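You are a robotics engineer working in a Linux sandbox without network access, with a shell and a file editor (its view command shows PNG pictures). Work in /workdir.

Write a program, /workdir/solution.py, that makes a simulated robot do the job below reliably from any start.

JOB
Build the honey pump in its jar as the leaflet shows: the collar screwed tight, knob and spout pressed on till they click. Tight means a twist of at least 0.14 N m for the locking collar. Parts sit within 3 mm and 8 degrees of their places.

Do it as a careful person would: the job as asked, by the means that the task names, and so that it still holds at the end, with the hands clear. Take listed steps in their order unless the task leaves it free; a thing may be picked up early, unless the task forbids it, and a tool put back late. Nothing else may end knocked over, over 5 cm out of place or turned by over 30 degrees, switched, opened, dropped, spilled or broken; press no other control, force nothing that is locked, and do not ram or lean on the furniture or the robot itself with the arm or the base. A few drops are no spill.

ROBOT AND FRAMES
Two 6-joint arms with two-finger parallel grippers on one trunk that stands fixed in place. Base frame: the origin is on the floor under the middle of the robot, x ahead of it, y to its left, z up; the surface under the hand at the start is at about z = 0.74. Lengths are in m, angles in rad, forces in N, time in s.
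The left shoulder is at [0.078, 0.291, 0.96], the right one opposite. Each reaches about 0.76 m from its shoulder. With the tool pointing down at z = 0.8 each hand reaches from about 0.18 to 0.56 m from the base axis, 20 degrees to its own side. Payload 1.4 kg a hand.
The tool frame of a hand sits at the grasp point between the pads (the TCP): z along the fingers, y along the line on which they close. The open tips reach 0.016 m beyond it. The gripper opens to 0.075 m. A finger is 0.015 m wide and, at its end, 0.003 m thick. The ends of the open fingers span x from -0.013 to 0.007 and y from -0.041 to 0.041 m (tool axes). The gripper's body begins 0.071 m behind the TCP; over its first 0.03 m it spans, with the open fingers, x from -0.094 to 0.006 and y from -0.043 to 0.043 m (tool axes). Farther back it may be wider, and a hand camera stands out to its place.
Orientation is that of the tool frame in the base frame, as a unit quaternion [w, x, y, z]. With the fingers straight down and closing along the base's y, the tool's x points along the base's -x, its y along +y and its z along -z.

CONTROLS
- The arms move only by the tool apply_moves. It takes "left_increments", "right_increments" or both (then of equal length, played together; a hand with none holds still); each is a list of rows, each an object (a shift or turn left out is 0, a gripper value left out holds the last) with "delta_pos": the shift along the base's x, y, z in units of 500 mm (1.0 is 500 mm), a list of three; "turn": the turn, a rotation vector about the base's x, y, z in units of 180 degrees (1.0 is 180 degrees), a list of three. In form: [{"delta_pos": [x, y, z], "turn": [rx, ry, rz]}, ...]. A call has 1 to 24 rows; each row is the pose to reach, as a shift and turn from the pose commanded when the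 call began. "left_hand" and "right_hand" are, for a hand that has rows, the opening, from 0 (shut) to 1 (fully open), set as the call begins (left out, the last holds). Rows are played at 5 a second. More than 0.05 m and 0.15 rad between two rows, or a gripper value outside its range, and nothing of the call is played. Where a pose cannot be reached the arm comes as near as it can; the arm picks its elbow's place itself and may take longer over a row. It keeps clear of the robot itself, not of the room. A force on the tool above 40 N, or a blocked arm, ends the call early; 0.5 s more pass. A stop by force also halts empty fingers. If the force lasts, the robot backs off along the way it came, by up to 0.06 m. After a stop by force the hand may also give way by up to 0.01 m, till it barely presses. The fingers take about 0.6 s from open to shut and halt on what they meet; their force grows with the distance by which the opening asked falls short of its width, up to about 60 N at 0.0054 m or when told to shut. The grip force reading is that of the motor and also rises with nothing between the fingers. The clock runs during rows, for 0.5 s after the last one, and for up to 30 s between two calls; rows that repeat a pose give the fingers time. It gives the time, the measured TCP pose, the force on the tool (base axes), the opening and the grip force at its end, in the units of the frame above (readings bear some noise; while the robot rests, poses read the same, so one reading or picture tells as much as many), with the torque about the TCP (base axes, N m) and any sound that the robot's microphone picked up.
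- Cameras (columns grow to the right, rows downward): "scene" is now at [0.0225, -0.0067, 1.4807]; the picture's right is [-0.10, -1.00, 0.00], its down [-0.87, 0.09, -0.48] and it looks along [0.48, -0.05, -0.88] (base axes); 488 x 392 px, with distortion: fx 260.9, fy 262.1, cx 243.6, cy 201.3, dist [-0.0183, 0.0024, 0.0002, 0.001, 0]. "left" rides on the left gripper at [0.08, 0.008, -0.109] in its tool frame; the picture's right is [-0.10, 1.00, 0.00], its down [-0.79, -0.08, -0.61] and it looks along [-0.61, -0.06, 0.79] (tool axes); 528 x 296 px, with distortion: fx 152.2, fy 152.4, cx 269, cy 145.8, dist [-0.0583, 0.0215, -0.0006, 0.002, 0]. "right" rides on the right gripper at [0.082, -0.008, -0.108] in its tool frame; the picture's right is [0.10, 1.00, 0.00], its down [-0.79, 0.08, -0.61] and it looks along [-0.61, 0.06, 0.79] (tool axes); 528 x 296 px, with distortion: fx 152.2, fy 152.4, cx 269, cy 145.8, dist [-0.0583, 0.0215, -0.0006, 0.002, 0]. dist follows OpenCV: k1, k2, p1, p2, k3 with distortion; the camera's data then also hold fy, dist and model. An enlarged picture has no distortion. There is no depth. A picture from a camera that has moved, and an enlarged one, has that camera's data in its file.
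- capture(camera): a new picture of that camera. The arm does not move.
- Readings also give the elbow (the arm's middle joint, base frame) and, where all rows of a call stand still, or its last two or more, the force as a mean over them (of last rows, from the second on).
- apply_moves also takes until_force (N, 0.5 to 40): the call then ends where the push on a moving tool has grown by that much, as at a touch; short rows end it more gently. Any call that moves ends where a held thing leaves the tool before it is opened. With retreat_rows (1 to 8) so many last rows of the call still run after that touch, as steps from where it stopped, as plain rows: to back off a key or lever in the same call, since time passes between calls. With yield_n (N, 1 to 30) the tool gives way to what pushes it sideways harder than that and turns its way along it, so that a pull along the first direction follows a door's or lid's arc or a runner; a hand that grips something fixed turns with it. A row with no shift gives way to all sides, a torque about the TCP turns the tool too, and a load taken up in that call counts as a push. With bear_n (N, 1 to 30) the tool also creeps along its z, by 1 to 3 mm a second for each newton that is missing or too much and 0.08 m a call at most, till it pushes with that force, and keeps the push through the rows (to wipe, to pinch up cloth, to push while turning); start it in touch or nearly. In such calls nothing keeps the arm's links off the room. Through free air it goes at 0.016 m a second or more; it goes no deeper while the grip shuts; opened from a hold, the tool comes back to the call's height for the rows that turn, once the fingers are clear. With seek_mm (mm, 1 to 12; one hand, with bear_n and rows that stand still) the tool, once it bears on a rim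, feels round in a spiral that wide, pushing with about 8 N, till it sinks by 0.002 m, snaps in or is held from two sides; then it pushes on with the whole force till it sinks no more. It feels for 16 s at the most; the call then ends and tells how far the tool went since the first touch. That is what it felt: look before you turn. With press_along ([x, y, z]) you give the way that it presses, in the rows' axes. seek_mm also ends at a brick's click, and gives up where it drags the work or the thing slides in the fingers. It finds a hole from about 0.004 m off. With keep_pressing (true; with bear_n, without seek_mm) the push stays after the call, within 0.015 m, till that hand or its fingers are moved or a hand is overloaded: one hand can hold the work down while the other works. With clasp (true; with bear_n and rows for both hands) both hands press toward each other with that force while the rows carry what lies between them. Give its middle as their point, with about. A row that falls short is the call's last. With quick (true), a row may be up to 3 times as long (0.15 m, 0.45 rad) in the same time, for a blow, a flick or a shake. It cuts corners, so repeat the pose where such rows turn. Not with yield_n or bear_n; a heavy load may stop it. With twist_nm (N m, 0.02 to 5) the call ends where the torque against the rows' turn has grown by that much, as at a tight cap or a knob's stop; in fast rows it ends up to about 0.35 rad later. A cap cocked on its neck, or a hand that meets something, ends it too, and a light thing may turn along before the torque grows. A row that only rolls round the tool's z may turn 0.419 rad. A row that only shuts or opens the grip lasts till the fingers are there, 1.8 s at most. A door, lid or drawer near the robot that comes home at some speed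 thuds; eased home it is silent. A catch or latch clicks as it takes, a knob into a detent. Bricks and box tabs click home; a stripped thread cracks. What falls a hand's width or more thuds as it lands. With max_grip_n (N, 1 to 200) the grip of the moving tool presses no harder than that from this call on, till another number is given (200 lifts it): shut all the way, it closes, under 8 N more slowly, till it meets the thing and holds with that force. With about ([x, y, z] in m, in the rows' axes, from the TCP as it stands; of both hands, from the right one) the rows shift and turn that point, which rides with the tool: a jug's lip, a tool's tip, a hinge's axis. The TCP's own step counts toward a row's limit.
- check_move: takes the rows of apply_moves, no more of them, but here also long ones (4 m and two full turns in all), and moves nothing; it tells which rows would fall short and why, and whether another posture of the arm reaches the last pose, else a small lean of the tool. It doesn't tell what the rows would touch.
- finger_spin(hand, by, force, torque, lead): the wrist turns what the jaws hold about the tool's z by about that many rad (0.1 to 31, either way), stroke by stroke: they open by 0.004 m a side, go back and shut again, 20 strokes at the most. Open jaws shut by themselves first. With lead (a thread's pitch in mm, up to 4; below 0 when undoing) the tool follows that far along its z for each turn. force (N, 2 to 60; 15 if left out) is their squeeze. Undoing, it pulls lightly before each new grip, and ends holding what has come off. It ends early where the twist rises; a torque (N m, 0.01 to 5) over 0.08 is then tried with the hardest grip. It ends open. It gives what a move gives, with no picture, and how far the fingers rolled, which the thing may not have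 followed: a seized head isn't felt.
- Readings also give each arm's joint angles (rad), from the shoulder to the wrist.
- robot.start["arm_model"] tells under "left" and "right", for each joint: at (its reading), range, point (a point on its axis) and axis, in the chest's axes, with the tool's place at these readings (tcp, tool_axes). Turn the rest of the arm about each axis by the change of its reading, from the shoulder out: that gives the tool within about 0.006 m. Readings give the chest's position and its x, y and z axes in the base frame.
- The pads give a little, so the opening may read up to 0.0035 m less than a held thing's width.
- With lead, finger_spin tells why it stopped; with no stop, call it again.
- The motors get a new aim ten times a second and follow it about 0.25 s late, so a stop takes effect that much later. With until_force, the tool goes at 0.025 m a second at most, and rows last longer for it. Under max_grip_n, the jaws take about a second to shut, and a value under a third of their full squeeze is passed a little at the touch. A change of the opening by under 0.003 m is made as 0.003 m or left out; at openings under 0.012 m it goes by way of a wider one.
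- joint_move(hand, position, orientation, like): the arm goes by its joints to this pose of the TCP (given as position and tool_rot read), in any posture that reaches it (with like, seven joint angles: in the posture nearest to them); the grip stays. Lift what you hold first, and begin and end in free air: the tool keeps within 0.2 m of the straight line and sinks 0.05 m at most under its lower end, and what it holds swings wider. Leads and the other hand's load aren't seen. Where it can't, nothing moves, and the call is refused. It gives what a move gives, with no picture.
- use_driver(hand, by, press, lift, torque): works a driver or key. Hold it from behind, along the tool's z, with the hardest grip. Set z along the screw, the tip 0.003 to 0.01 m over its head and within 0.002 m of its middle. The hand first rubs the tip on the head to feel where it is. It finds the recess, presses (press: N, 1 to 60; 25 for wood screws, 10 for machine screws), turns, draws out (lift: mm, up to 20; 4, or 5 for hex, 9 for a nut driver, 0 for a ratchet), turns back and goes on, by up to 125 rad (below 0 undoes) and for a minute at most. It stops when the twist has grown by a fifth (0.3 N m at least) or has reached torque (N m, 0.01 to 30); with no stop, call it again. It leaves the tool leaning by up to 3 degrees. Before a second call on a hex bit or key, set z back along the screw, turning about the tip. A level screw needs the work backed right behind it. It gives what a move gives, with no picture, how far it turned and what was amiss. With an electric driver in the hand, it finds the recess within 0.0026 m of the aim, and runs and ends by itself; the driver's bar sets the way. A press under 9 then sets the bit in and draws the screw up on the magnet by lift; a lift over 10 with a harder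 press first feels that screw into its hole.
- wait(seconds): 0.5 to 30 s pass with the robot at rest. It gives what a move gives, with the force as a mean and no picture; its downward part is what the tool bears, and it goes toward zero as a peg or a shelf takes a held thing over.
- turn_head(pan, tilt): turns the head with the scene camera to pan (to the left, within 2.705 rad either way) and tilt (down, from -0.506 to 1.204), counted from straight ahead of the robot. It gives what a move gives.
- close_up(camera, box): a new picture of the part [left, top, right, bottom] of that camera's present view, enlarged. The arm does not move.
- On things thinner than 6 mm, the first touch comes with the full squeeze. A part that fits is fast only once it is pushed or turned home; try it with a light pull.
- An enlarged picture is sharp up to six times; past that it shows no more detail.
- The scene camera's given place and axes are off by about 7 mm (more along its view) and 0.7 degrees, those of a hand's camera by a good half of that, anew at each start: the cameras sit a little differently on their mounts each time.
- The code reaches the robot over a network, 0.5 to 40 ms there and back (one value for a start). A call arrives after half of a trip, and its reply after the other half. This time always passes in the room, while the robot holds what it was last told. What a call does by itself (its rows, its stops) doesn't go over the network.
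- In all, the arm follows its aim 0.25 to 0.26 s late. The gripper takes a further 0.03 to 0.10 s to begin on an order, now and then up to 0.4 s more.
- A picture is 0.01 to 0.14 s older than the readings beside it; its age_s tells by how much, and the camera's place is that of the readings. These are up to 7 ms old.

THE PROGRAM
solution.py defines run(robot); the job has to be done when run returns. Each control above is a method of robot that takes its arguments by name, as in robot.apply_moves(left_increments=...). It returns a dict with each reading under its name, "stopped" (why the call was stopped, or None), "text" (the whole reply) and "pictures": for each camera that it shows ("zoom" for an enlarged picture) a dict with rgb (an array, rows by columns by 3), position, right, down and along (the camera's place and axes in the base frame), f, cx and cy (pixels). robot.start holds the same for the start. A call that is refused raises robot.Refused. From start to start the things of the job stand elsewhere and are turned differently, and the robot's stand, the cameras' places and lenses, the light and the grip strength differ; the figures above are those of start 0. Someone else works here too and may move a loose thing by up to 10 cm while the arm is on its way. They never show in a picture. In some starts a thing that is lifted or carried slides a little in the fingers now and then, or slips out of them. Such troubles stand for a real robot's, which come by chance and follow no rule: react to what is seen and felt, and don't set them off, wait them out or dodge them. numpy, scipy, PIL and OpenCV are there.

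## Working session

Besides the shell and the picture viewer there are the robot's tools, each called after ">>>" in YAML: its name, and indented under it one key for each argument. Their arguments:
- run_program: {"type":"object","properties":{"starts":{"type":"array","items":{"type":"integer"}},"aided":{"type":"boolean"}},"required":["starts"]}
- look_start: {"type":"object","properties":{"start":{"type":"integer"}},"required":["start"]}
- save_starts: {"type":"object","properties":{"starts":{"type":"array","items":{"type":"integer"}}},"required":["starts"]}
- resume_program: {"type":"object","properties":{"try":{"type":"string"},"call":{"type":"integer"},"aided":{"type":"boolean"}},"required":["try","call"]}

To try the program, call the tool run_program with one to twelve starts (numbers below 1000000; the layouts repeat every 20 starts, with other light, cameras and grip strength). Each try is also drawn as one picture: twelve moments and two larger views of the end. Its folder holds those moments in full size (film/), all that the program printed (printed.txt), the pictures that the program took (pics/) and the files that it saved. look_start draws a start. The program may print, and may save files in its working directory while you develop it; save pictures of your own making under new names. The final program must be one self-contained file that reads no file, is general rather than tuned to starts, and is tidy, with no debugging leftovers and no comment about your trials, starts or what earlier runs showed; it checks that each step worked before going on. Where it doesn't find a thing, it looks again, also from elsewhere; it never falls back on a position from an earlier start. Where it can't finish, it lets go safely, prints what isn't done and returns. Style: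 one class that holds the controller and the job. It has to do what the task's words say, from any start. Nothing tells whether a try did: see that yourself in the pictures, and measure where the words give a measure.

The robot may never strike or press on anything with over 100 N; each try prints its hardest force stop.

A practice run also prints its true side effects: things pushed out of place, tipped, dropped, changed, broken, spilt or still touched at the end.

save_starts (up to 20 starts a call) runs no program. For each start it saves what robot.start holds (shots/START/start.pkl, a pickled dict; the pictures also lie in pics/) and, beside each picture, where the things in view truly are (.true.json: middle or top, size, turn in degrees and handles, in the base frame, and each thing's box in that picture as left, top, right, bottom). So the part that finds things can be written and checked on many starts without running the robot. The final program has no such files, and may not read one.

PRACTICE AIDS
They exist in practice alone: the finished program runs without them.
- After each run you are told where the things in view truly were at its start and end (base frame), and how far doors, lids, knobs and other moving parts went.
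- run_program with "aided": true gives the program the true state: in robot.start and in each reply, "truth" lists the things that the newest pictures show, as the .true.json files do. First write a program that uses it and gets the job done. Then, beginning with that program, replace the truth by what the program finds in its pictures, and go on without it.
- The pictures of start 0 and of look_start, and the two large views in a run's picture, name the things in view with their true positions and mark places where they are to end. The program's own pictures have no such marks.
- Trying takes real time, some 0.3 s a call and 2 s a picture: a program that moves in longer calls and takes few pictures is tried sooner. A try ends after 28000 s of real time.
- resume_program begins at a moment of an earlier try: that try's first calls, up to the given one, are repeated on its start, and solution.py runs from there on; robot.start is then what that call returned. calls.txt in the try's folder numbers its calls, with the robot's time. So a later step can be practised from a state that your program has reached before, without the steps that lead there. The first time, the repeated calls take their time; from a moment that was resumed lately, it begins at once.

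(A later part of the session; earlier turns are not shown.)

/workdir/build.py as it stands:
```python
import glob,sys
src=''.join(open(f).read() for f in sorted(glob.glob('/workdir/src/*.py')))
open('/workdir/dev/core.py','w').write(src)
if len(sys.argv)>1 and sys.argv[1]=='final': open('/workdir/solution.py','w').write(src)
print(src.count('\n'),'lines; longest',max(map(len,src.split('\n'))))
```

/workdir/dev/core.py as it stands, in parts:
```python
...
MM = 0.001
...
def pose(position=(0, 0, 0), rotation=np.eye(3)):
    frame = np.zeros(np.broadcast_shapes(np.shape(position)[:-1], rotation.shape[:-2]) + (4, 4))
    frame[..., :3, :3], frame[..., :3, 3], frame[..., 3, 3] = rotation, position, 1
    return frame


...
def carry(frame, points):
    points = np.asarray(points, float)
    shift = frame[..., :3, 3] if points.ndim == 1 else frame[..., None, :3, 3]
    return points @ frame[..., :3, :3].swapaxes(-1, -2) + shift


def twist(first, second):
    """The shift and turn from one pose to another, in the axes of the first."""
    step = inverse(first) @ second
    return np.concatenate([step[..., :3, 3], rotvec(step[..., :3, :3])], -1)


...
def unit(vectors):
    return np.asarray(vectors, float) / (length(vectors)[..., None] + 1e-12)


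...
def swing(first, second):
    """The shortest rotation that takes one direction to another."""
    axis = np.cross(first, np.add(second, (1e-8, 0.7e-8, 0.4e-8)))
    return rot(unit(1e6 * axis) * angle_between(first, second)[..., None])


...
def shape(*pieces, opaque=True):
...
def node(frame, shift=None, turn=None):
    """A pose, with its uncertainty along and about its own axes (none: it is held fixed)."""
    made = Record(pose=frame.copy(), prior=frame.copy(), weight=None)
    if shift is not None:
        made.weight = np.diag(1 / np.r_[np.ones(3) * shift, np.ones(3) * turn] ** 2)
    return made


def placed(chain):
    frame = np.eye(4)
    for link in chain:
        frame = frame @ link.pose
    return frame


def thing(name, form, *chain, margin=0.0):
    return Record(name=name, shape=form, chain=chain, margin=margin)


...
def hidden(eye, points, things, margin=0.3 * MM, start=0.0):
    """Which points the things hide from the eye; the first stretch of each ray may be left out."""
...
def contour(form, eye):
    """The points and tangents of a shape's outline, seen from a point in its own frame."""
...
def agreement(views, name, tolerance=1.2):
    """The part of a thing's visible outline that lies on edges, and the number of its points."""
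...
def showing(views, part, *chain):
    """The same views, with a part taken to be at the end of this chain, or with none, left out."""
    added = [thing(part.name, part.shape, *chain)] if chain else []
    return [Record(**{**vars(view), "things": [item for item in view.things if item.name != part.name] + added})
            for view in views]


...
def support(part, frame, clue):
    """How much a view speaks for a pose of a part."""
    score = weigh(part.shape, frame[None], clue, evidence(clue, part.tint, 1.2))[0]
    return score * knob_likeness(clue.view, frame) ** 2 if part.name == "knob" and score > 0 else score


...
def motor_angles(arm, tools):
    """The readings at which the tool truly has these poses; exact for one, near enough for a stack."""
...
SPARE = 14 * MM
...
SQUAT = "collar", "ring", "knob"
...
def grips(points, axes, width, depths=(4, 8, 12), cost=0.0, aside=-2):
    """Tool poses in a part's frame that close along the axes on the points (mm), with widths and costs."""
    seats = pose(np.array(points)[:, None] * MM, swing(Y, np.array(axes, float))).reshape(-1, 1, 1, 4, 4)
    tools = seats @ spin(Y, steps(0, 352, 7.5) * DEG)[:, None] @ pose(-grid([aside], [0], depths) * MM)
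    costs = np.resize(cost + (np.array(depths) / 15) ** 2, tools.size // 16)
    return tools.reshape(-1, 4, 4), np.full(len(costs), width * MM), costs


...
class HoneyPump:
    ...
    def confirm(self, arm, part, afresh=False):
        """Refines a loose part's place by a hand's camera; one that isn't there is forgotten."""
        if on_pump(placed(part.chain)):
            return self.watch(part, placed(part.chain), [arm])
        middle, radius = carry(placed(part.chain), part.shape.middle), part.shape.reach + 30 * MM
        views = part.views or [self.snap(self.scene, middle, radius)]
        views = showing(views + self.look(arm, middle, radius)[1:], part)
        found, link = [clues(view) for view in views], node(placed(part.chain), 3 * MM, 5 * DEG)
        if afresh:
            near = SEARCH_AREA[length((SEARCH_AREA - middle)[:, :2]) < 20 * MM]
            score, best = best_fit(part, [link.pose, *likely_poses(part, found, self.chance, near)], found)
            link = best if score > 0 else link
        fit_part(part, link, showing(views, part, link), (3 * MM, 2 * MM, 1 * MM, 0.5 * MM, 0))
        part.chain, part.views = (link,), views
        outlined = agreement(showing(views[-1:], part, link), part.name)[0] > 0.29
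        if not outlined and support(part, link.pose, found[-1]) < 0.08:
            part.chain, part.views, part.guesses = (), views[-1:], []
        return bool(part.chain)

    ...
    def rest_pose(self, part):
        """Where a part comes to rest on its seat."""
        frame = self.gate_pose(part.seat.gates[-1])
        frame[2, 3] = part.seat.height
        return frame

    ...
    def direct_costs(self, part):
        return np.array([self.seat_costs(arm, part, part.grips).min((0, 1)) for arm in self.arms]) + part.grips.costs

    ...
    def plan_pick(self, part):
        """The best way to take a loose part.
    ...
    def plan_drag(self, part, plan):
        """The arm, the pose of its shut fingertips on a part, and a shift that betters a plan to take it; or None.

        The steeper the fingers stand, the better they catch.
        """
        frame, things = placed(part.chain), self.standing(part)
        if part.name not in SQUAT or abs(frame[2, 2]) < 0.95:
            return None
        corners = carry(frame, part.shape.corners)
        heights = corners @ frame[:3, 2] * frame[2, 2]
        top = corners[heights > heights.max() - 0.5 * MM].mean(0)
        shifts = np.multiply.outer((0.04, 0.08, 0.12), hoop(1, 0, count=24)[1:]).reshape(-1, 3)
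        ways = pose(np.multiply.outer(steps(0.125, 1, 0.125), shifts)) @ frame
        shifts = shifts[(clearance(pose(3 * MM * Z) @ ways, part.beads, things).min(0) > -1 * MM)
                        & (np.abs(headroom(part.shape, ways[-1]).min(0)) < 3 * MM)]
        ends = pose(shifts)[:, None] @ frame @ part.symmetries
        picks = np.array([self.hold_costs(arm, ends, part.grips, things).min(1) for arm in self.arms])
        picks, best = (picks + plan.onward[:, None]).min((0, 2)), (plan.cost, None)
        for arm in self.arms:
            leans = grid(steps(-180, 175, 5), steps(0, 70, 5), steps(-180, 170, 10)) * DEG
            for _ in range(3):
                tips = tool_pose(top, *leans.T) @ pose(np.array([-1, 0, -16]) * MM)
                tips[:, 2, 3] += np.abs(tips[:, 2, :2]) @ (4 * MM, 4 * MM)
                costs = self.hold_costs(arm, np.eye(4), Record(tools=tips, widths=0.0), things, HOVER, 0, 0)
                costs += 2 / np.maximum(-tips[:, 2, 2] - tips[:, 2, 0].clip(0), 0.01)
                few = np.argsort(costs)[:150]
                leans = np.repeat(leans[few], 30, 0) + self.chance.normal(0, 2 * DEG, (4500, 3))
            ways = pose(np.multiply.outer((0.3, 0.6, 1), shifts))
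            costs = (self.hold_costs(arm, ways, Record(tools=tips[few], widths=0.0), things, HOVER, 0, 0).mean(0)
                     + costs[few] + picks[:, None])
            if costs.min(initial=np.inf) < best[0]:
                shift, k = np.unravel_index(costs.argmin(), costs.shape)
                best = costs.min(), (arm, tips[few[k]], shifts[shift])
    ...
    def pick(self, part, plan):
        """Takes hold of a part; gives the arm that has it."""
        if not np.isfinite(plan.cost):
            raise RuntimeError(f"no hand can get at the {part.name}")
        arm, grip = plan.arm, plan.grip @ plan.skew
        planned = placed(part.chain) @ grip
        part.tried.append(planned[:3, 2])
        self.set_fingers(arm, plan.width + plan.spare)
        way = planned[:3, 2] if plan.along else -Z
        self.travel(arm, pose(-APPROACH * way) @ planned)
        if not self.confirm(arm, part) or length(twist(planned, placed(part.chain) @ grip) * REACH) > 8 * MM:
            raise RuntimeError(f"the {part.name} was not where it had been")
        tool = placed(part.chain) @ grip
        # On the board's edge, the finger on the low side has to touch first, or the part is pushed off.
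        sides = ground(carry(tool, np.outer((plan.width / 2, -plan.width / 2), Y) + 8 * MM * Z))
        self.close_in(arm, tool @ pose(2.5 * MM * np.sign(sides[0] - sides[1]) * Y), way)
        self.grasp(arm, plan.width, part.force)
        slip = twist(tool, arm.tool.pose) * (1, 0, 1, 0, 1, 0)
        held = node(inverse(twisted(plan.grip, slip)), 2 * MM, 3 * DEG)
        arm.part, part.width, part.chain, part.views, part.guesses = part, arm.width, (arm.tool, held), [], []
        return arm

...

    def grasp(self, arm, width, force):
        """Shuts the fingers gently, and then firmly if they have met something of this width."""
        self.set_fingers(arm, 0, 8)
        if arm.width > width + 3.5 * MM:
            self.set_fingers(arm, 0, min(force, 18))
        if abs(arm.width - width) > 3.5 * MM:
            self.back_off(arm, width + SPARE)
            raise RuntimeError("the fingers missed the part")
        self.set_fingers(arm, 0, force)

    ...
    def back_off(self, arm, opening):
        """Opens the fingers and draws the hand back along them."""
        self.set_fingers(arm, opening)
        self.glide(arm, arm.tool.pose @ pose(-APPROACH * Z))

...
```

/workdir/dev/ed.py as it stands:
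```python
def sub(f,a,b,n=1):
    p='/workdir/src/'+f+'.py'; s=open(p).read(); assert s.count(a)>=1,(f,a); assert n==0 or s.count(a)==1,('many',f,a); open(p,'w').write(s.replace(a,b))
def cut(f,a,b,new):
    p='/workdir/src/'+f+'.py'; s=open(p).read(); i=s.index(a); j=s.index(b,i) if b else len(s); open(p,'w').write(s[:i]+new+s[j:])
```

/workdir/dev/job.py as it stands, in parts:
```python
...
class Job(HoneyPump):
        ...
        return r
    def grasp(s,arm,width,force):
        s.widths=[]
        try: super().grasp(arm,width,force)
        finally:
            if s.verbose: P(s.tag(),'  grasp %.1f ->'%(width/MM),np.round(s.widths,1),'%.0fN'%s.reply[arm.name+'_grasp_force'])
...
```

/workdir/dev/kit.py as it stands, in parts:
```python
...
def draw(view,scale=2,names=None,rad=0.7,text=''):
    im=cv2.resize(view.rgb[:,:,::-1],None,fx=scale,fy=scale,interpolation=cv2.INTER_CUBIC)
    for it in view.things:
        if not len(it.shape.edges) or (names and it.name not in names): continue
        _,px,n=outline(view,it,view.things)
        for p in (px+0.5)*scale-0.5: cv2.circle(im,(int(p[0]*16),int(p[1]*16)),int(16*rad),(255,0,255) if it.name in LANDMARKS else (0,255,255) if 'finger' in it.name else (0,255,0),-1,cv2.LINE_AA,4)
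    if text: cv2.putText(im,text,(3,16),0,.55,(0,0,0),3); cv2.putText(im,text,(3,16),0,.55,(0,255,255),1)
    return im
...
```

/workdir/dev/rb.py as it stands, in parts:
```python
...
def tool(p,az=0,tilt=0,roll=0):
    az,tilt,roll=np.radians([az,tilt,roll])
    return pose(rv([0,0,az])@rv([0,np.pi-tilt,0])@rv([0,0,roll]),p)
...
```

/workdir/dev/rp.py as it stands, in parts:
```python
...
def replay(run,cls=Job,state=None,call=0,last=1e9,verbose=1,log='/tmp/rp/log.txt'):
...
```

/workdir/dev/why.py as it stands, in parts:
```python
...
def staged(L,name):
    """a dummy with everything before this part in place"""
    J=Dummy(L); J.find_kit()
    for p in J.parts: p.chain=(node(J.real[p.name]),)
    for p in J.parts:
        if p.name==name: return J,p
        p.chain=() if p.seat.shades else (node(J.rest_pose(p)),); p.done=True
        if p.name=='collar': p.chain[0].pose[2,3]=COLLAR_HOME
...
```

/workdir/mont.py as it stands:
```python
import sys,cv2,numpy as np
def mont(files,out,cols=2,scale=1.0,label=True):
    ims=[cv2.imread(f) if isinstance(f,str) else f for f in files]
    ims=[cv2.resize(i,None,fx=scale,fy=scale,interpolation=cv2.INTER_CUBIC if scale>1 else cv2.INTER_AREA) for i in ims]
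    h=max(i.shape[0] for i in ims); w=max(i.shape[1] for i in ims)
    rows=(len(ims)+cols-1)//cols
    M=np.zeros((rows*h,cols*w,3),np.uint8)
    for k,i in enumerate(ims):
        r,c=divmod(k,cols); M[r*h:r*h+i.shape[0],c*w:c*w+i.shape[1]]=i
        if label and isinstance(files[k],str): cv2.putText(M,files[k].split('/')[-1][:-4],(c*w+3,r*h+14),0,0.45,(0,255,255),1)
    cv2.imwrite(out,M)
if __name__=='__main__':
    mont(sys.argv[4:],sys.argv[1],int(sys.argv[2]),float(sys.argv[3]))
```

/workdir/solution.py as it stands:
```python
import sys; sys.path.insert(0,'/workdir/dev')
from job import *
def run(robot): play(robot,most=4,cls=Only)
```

View /tmp/a.png

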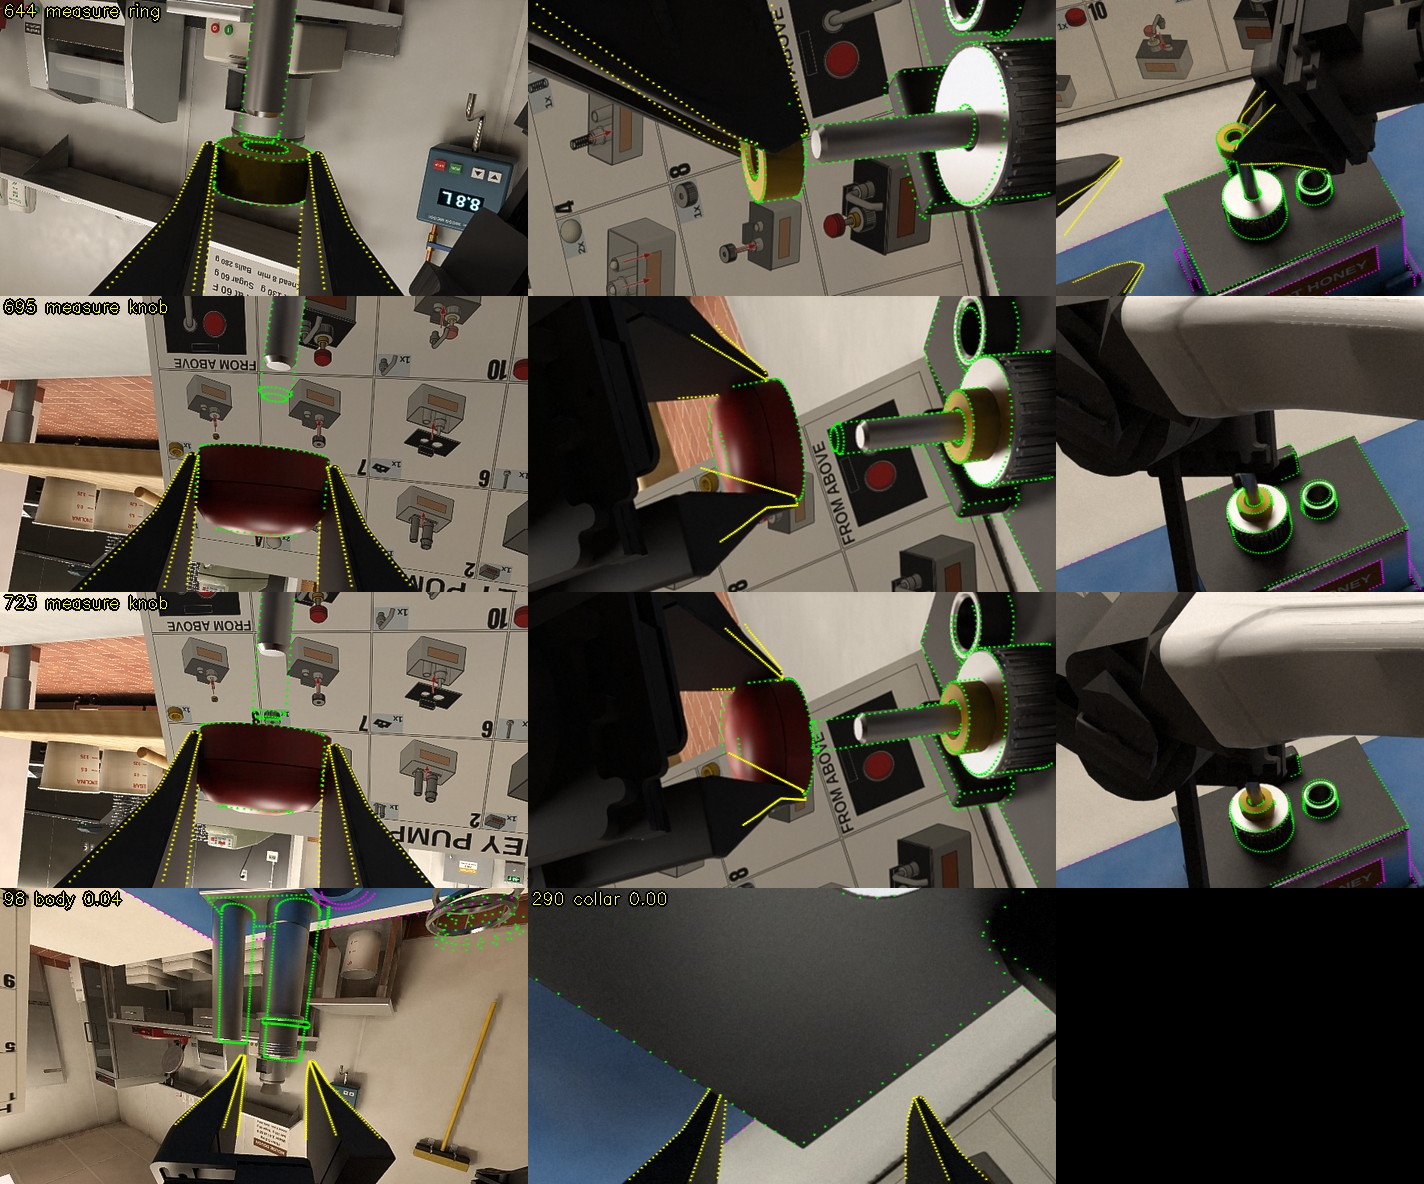

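```bash
cd /workdir && ls runs/058_start37/pics | grep png | awk -F_ '$1>=315 && $1<=345' | tr '\n' ' '; sed -n 315,340p runs/058_start37/calls.txt | cut -c1-150
```

```text
318_right.png 319_zoom.png 320_left.png 321_zoom.png 322_zoom.png 330_right.png 331_zoom.png 332_left.png 333_zoom.png 334_zoom.png 340_right.png 341_zoom.png 342_left.png 343_zoom.png 344_zoom.png 345_zoom.png 315 394.0 s wait
316 394.0 s capture
317 394.1 s close_up
318 407.8 s apply_moves
319 412.4 s apply_moves
320 413.6 s wait
321 413.6 s capture
322 413.9 s close_up
323 415.7 s apply_moves
324 417.4 s apply_moves
325 419.2 s apply_moves
326 420.1 s apply_moves
327 425.4 s apply_moves
328 429.6 s apply_moves
329 434.9 s apply_moves
330 437.2 s apply_moves
331 438.5 s apply_moves
332 442.8 s apply_moves
333 442.8 s close_up
334 442.9 s close_up
335 442.9 s close_up
336 442.9 s close_up
337 448.3 s apply_moves
338 449.5 s apply_moves
339 450.7 s wait
340 450.7 s capture
```

```bash
cd /workdir/dev && cat rp.py | head -60; grep -n "def tape_of" -A14 kit.py; grep -n "class Replay" -A28 kit.py
```

```text
"""replays a run's tape offline"""
import sys; sys.path.insert(0,'/workdir/dev')
from job import *
import job
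def replay(run,cls=Job,state=None,call=0,last=1e9,verbose=1,log='/tmp/rp/log.txt'):
    os.makedirs('/tmp/rp',exist_ok=True); os.chdir('/tmp/rp'); LOG[0]=open(log,'w') if log else None
    if state:
        J,n=load(f'{run}/{state}'); spy=Spy(Replay(run,n)); spy.n=n; J.robot=spy; J.troubles=RuntimeError,ValueError; refresh(J); J.__class__=cls
    else: spy=Spy(Replay(run)); J=cls(spy); J.layout=int(run.split('start')[1].split('_')[0])%20
    spy.last=last; J.references,J.most_troubles,J.verbose=False,99,verbose
    try: J.build()
    except (KeyError,StopIteration) as e: print('end',spy.n,repr(e))
    return J
19:def tape_of(run):
20-    with open(f'/workdir/runs/{run}/tape.pkl','rb') as f:
21-        while True:
22-            try: yield pickle.load(f)
23-            except EOFError: return
24-class Spy:
25-    """counts and times the robot's calls"""
26-    file=None; last=1e9
27-    def record(s): s.file=open('tape.pkl','wb'); pickle.dump(('start',{},packed(s.start)),s.file)
28-    def __init__(s,robot): s.r=robot; s.start=robot.start; s.Refused=robot.Refused; s.n=0; s.t={}; s.truth={}; s.tape=[robot.start]
29-    def __getattr__(s,name):
30-        f=getattr(s.r,name)
31-        def call(**kw):
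32-            t=time.time(); r=f(**kw); s.n+=1; e=s.t.setdefault(name,[0,0]); e[0]+=1; e[1]=round(e[1]+time.time()-t,1)
33-            for k in r.get('truth') or []: s.truth[k['name'].split()[-1]]=k
50:class Replay:
51-    """plays a run's tape back, from a call on"""
52-    Refused=OSError
53-    def __init__(s,run,call=0):
54-        s.tape=tape_of(run)
55-        for k in range(call+1): r=next(s.tape)[2]
56-        s.start=unpacked(r)
57-    def __getattr__(s,name):
58-        def call(**kw):
59-            n,_,r=next(s.tape)
60-            if n!=name: raise KeyError(f'tape has {n}, not {name}')
61-            return unpacked(r)
62-        return call
63-def revive(v):
64-    """recompute the tensor of a slimmed view"""
65-    w=make_view(dict(rgb=v.rgb,f=v.focal[0],fy=v.focal[1],cx=v.centre[0]+.5,cy=v.centre[1]+.5,position=v.told[:3,3],right=v.told[:3,0],down=v.told[:3,1],along=v.told[:3,2]))
66-    v.tensor=w.tensor; v.camera=Record(name=v.cam); return v
67-def crops(V,point,radius=.06,size=230,names=None,most=6):
68-    """enlarged crops around a world point from the views that show it"""
69-    out=[]
70-    for v in V:
71-        p=carry(inverse(placed(v.chain)),point); c=project(v,p); r=v.focal[0]*radius/max(p[2],.01)
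72-        if p[2]<=0 or (c<0).any() or (c>v.size).any(): continue
73-        s=size/2/r; im=cv2.warpAffine(v.rgb[:,:,::-1],np.array([[s,0,size/2-s*c[0]],[0,s,size/2-s*c[1]]]),(size,size),flags=cv2.INTER_CUBIC)
74-        for it in v.things:
75-            if len(it.shape.edges) and (it.name in names if names else True):
76-                for q in (outline(v,it,v.things)[1]-c)*s+size/2:
77-                    if (abs(q)<2000).all(): cv2.circle(im,(int(q[0]*16),int(q[1]*16)),9,(255,0,255) if it.name in LANDMARKS else (0,255,255) if 'finger' in it.name else (0,255,0),-1,cv2.LINE_AA,4)
78-        out.append((-r,im))
```

```bash
cd /workdir/dev && cat > /tmp/t1.py <<'E'
import sys; sys.path.insert(0,'/workdir/dev')
from rp import *
OUT=[]
class T(Only):
    def look(s,arm,around,radius):
        V=super().look(arm,around,radius)
        if radius==80*MM:
            OUT.extend(draw(v,1.4,rad=.6) for v in V)
            print(s.robot.n,[agreement([v],'collar') for v in V], 'x',arm.tool.pose[:3,0].round(2),'y',arm.tool.pose[:3,1].round(2))
            link=node(placed(s.kit.collar.chain),3*MM,.1*DEG); fit(showing(V,s.kit.collar,link),[link],np.array([5,3,2,1,0])*MM,['collar']); print(mm(twist(link.prior,link.pose)),((link.pose-link.prior)[:3,3]/MM).round(1),agreement(showing(V,s.kit.collar,link),'collar'))
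            raise KeyError
        return V
for run in '058_start37','058_start26','058_start42':
    replay(run,T,'lid',log='/tmp/rp/log.txt')
mont(OUT,'/tmp/a.png',2,1)
E
export OMP_NUM_THREADS=1 OPENBLAS_NUM_THREADS=1; python3 /tmp/t1.py
```

```text
322 [(0.0, 0), (0.0, 0)] x [-0.49  0.85  0.19] y [0.6  0.17 0.78]
[0. 0. 0. 0. 0. 0.] [0. 0. 0.] (0.0, 0)
end 322 KeyError()
216 [(np.float64(0.5506961822481525), 40), (np.float64(0.6517636471063014), 40)] x [-0.87  0.49 -0.01] y [0.42 0.75 0.52]
[ 3.9 -1.   1.8  0.  -0.  -0. ] [3.7 1.6 1.8] (np.float64(0.4631781836067739), 76)
end 216 KeyError()
207 [(np.float64(0.5820373892880992), 116), (np.float64(0.5897352418148691), 116)] x [-0.58 -0.14 -0.81] y [-0.48  0.85  0.19]
[-1.   3.   1.3  0.   0.   0. ] [-2.4 -2.   1.3] (np.float64(0.7104242570541779), 232)
end 207 KeyError()
```

View /tmp/a.png

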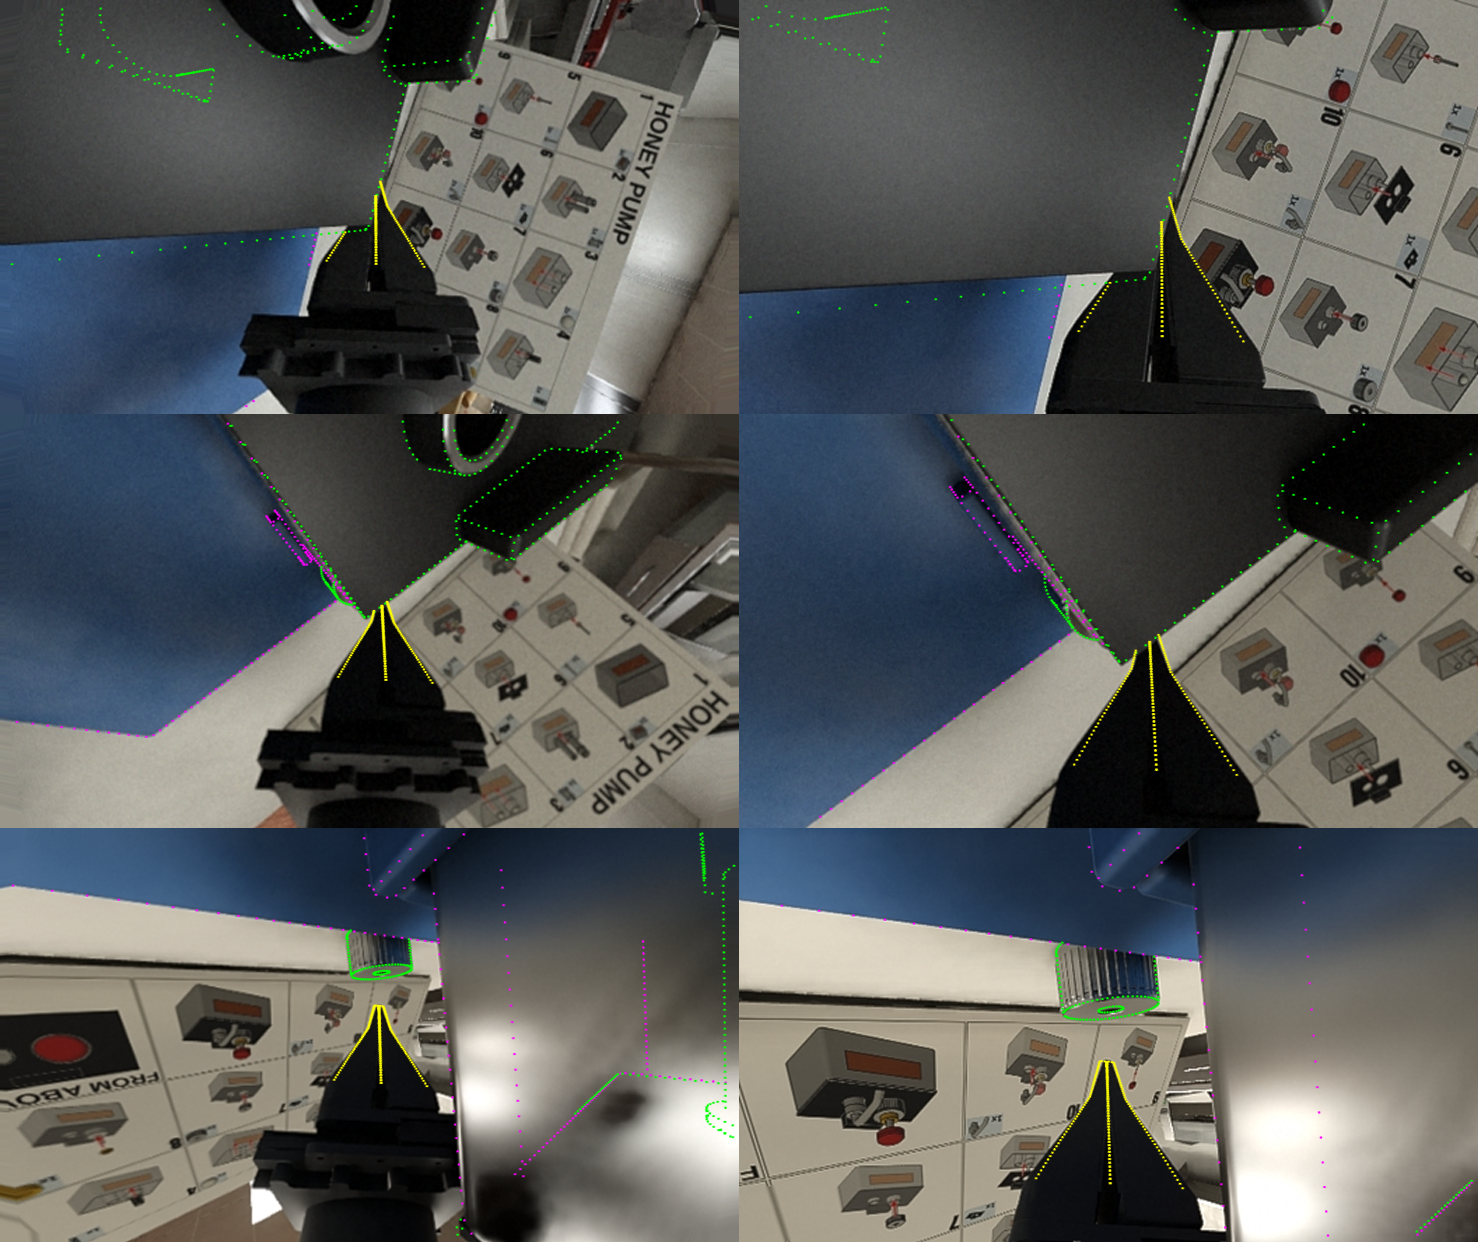

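```bash
cd /workdir/dev && cat > /tmp/e1.py <<'E'
import sys; sys.path.insert(0,'/workdir/dev')
from ed import sub, cut
sub('i_survey','''        outlined = agreement(showing(views[-1:], part, link), part.name)[0] > 0.29
        if not outlined and support(part, link.pose, found[-1]) < 0.08:
''','''        outlined, visible = agreement(showing(views[-1:], part, link), part.name)
        if outlined < 0.29 and (afresh or visible > 50) and support(part, link.pose, found[-1]) < 0.08:
''')
sub('j_plan','''        if part.name not in SQUAT or abs(frame[2, 2]) < 0.95:
            return None
        corners = carry(frame, part.shape.corners)
        heights = corners @ frame[:3, 2] * frame[2, 2]
''','''        steady = part.name in SQUAT and abs(frame[2, 2]) > 0.95
        if not steady and np.isfinite(plan.cost):
            return None
        corners = carry(frame, part.shape.corners)
        heights = corners @ (frame[:3, 2] * frame[2, 2] if steady else Z)
''')
sub('j_plan','''-tips[:, 2, 2] - tips[:, 2, 0].clip(0), 0.01)''','''-tips[:, 2, 2] - tips[:, 2, 0].clip(-0.3), 0.01)''')
sub('k_handle','''        self.grasp(arm, plan.width, part.force)
''','''        self.grasp(arm, plan.width, part.force, plan.spare - SPARE)
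''')
sub('k_handle','''        arm.part, part.width, part.chain, part.views, part.guesses = part, arm.width, (arm.tool, held), [], []
''','''        arm.part, part.width = part, min(arm.width, plan.width)
        part.chain, part.views, part.guesses = (arm.tool, held), [], []
''')
sub('k_handle','''    def grasp(self, arm, width, force):
        """Shuts the fingers gently, and then firmly if they have met something of this width."""
''','''    def grasp(self, arm, width, force, extra=0.0):
        """Shuts the fingers gently, and then firmly if they have met something of this width, or some extra."""
''')
sub('k_handle','''        if abs(arm.width - width) > 3.5 * MM:
            self.back_off(arm, width + SPARE)
''','''        if not -3.5 * MM < arm.width - width < 3.5 * MM + extra:
            self.back_off(arm, width + SPARE + extra)
''')
E
python3 /tmp/e1.py; sed -i 's/def grasp(s,arm,width,force):/def grasp(s,arm,width,*a):/; s/try: super().grasp(arm,width,force)/try: super().grasp(arm,width,*a)/' job.py; grep -n "def grasp" -A3 dummy.py; cd .. && python3 build.py && cat /tmp/dr.py; cat dev/wrapper.py; cat dev/why.py | head -30
```

```text
25:    def grasp(s,arm,width,force): s.target=width; HoneyPump.grasp(s,arm,width,force); s.target=None
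26-    def survey(s,views):
27-        for p in s.parts:
28-            if not p.done and not p.chain: p.chain=(node(s.real[p.name]),)
2107 lines; longest 123
import sys; sys.path.insert(0,'/workdir/dev')
from why import *
for L in (2,6,17):
    J,p=staged(L,'collar'); print(L,where(p)); why(J,p)
    plan=J.plan_pick(p); r=J.plan_drag(p,plan)
    if r: a,t,sh=r; print('   x',t[:3,0].round(2),'y',t[:3,1].round(2),'z',t[:3,2].round(2),motor_angles(a,t).round(2))
for L,n in ((7,'knob'),(9,'knob'),(3,'collar')):
    J,p=staged(L,n); print(L,where(p)); plan=J.plan_pick(p)
import sys; sys.path.insert(0,'/workdir/dev')
from job import *
def run(robot): play(robot,most=5)
import sys; sys.path.insert(0,'/workdir/dev')
from dummy import *
def staged(L,name):
    """a dummy with everything before this part in place"""
    J=Dummy(L); J.find_kit()
    for p in J.parts: p.chain=(node(J.real[p.name]),)
    for p in J.parts:
        if p.name==name: return J,p
        p.chain=() if p.seat.shades else (node(J.rest_pose(p)),); p.done=True
        if p.name=='collar': p.chain[0].pose[2,3]=COLLAR_HOME
def why(J,part,frames=None):
    frames=(placed(part.chain) if frames is None else frames)@part.symmetries; g=part.grips; things=J.standing(part)
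    tools=(frames[:,None]@g.tools).reshape(-1,4,4); op=np.resize(g.widths,len(tools))+SPARE
    for arm in J.arms:
        ok=tools[:,2,2]<.2; out=[ok.sum()]
        for up,back in (0,0),(LIFT,0),(0,APPROACH):
            ok&=leeway(motor_angles(arm,pose(up*Z)@tools@pose(-back*Z)))>.04; out.append(ok.sum())
        T,O=tools[ok],op[ok]; s=''
        if len(T):
            labels=[]; R=[]
            for up,back in (0,0),(LIFT/2,0),(LIFT,0),(0,APPROACH):
                U=pose(up*Z)@T@pose(-back*Z)
                for it in things:
                    R.append(np.min([clearance(U@pose(np.multiply.outer(sd*O/2,Y)),FINGER_BEADS[sd],[it]) for sd in(-1,1)],0)); labels.append(f'F{up/MM:.0f}.{back/MM:.0f}:{it.name}')
                    R.append((lambda g:np.maximum(g-.006,g/3))(clearance(U,PALM_BEADS,[it],.036))); labels.append(f'P{up/MM:.0f}.{back/MM:.0f}:{it.name}')
            fr=true_links(arm,motor_angles(arm,T))
            for it in things:
                for k,b in LIMB_BEADS.items(): R.append(clearance(fr[:,k],b,[it])-.003); labels.append(f'L{k}:{it.name}')
            R=np.array(R); k=R.min(0).argmax()
            s=f'best room {R.min(0)[k]/MM:.1f} '+desc(T[k])+' '+' '.join(f'{n}={r/MM:.1f}' for n,r in zip(labels,R[:,k]) if r<min(3*MM,R.min(0)[k]+4*MM))+f' free {(R.min(0)>.5*MM).sum()}'
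```

```bash
cd /workdir/dev && sed -i 's/def grasp(s,arm,width,force): s.target=width; HoneyPump.grasp(s,arm,width,force)/def grasp(s,arm,width,*a): s.target=width; HoneyPump.grasp(s,arm,width,*a)/' dummy.py && cat > /tmp/t2.py <<'E'
import sys; sys.path.insert(0,'/workdir/dev')
from why import *
for n,f in SHAPES.items():
    eye=f.middle+.15*unit([1,.3,.7]); pts,_=contour(f,eye); print(n,len(f.edges),len(pts),(~hidden(eye,pts,[thing('',f)])).sum())
for L in (6,17):
    J,p=staged(L,'body'); p=J.kit.collar
    for q in J.parts:
        if not hasattr(q,'x') and q.name in('lid',): q.chain=()
    J.kit.body.chain=(node(J.rest_pose(J.kit.body)),); J.kit.plunger.chain=(node(J.rest_pose(J.kit.plunger)),)
    onward=J.direct_costs(p); J.direct_costs=lambda p: onward; J.kit.body.chain=J.kit.plunger.chain=()
    plan=J.plan_pick(p); r=J.plan_drag(p,plan)
    if r: a,t,sh=r; print('   x',t[:3,0].round(2),'y',t[:3,1].round(2),'z',t[:3,2].round(2),motor_angles(a,t).round(2))
    J,p=staged(L,'collar'); plan=J.plan_pick(p); r=J.plan_drag(p,plan)
    if r: a,t,sh=r; print('   x',t[:3,0].round(2),'y',t[:3,1].round(2),'z',t[:3,2].round(2),motor_angles(a,t).round(2))
J,p=staged(17,'collar'); p.chain=(node(pose(np.array([91.5,-74,21.15])*MM,swing(Z,unit([-.82,-.58,0])))),)
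plan=J.plan_pick(p); r=J.plan_drag(p,plan)
E
export OMP_NUM_THREADS=1 OPENBLAS_NUM_THREADS=1; python3 /tmp/t2.py
```

```text
body 737 837 571
ball 39 78 78
spring 150 300 300
plunger 161 202 175
lid 634 634 410
collar 223 237 153
ring 130 136 94
knob 127 170 68
spout 191 257 183
[0] plan collar right [16.75  6.27] w 42.3 tilt 19 head 32 SKEW14 at [ 86.3 -56.6   0. ] [0. 0. 1.] 8s
[0] plan_drag ('right', 'tilt 42 head 64', array([ -31., -116.,    0.])) 2s
   x [-0.95  0.09 -0.3 ] y [-0.11  0.8   0.59] z [ 0.29  0.6  -0.75] [0.09 1.1  1.02 0.59 0.61 0.21]
[0] plan collar right [22.95  8.51] w 42.3 tilt 25 head 60 SKEW25 at [ 86.3 -56.6   0. ] [0. 0. 1.] 8s
[0] plan_drag ('right', 'tilt 53 head 69', array([ -31., -116.,    0.])) 3s
   x [-0.95  0.12 -0.3 ] y [-0.16  0.65  0.74] z [ 0.28  0.75 -0.6 ] [0.03 1.13 1.08 0.46 0.84 0.22]
[0] plan collar left [inf inf] w 42.3 tilt 180 head 9  at [100.3 -57.5   0. ] [ 0. -0.  1.] 6s
[0] plan_drag ('right', 'tilt 66 head 50', array([-21., -77.,   0.])) 2s
   x [-0.81  0.5  -0.32] y [-0.02  0.52  0.85] z [ 0.59  0.69 -0.41] [ 0.02  1.39  0.79 -0.01  0.76  0.77]
[0] plan collar left [inf inf] w 42.3 tilt 180 head 9  at [100.3 -57.5   0. ] [ 0. -0.  1.] 7s
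[0] plan_drag ('right', 'tilt 67 head 50', array([-40., -69.,   0.])) 2s
   x [-0.81  0.5  -0.32] y [-0.03  0.51  0.86] z [ 0.59  0.7  -0.39] [ 0.01  1.39  0.79 -0.04  0.77  0.79]
[0] plan collar left [inf inf] w 42.3 tilt 90 head -145  at [ 91.5 -74.   21.2] [-0.82 -0.58  0.  ] 7s
[0] plan_drag ('right', 'tilt 46 head 33', array([ -60., -104.,    0.])) 3s
```

```bash
cd /workdir/dev && python3 - <<'E'
import sys; sys.path.insert(0,'/workdir/dev')
from ed import sub
sub('i_survey','visible > 50','visible > 30')
E
cd .. && python3 build.py && sed -i 's/most=5/most=9/' dev/wrapper.py && cp dev/wrapper.py solution.py
```

```text
2107 lines; longest 123
```

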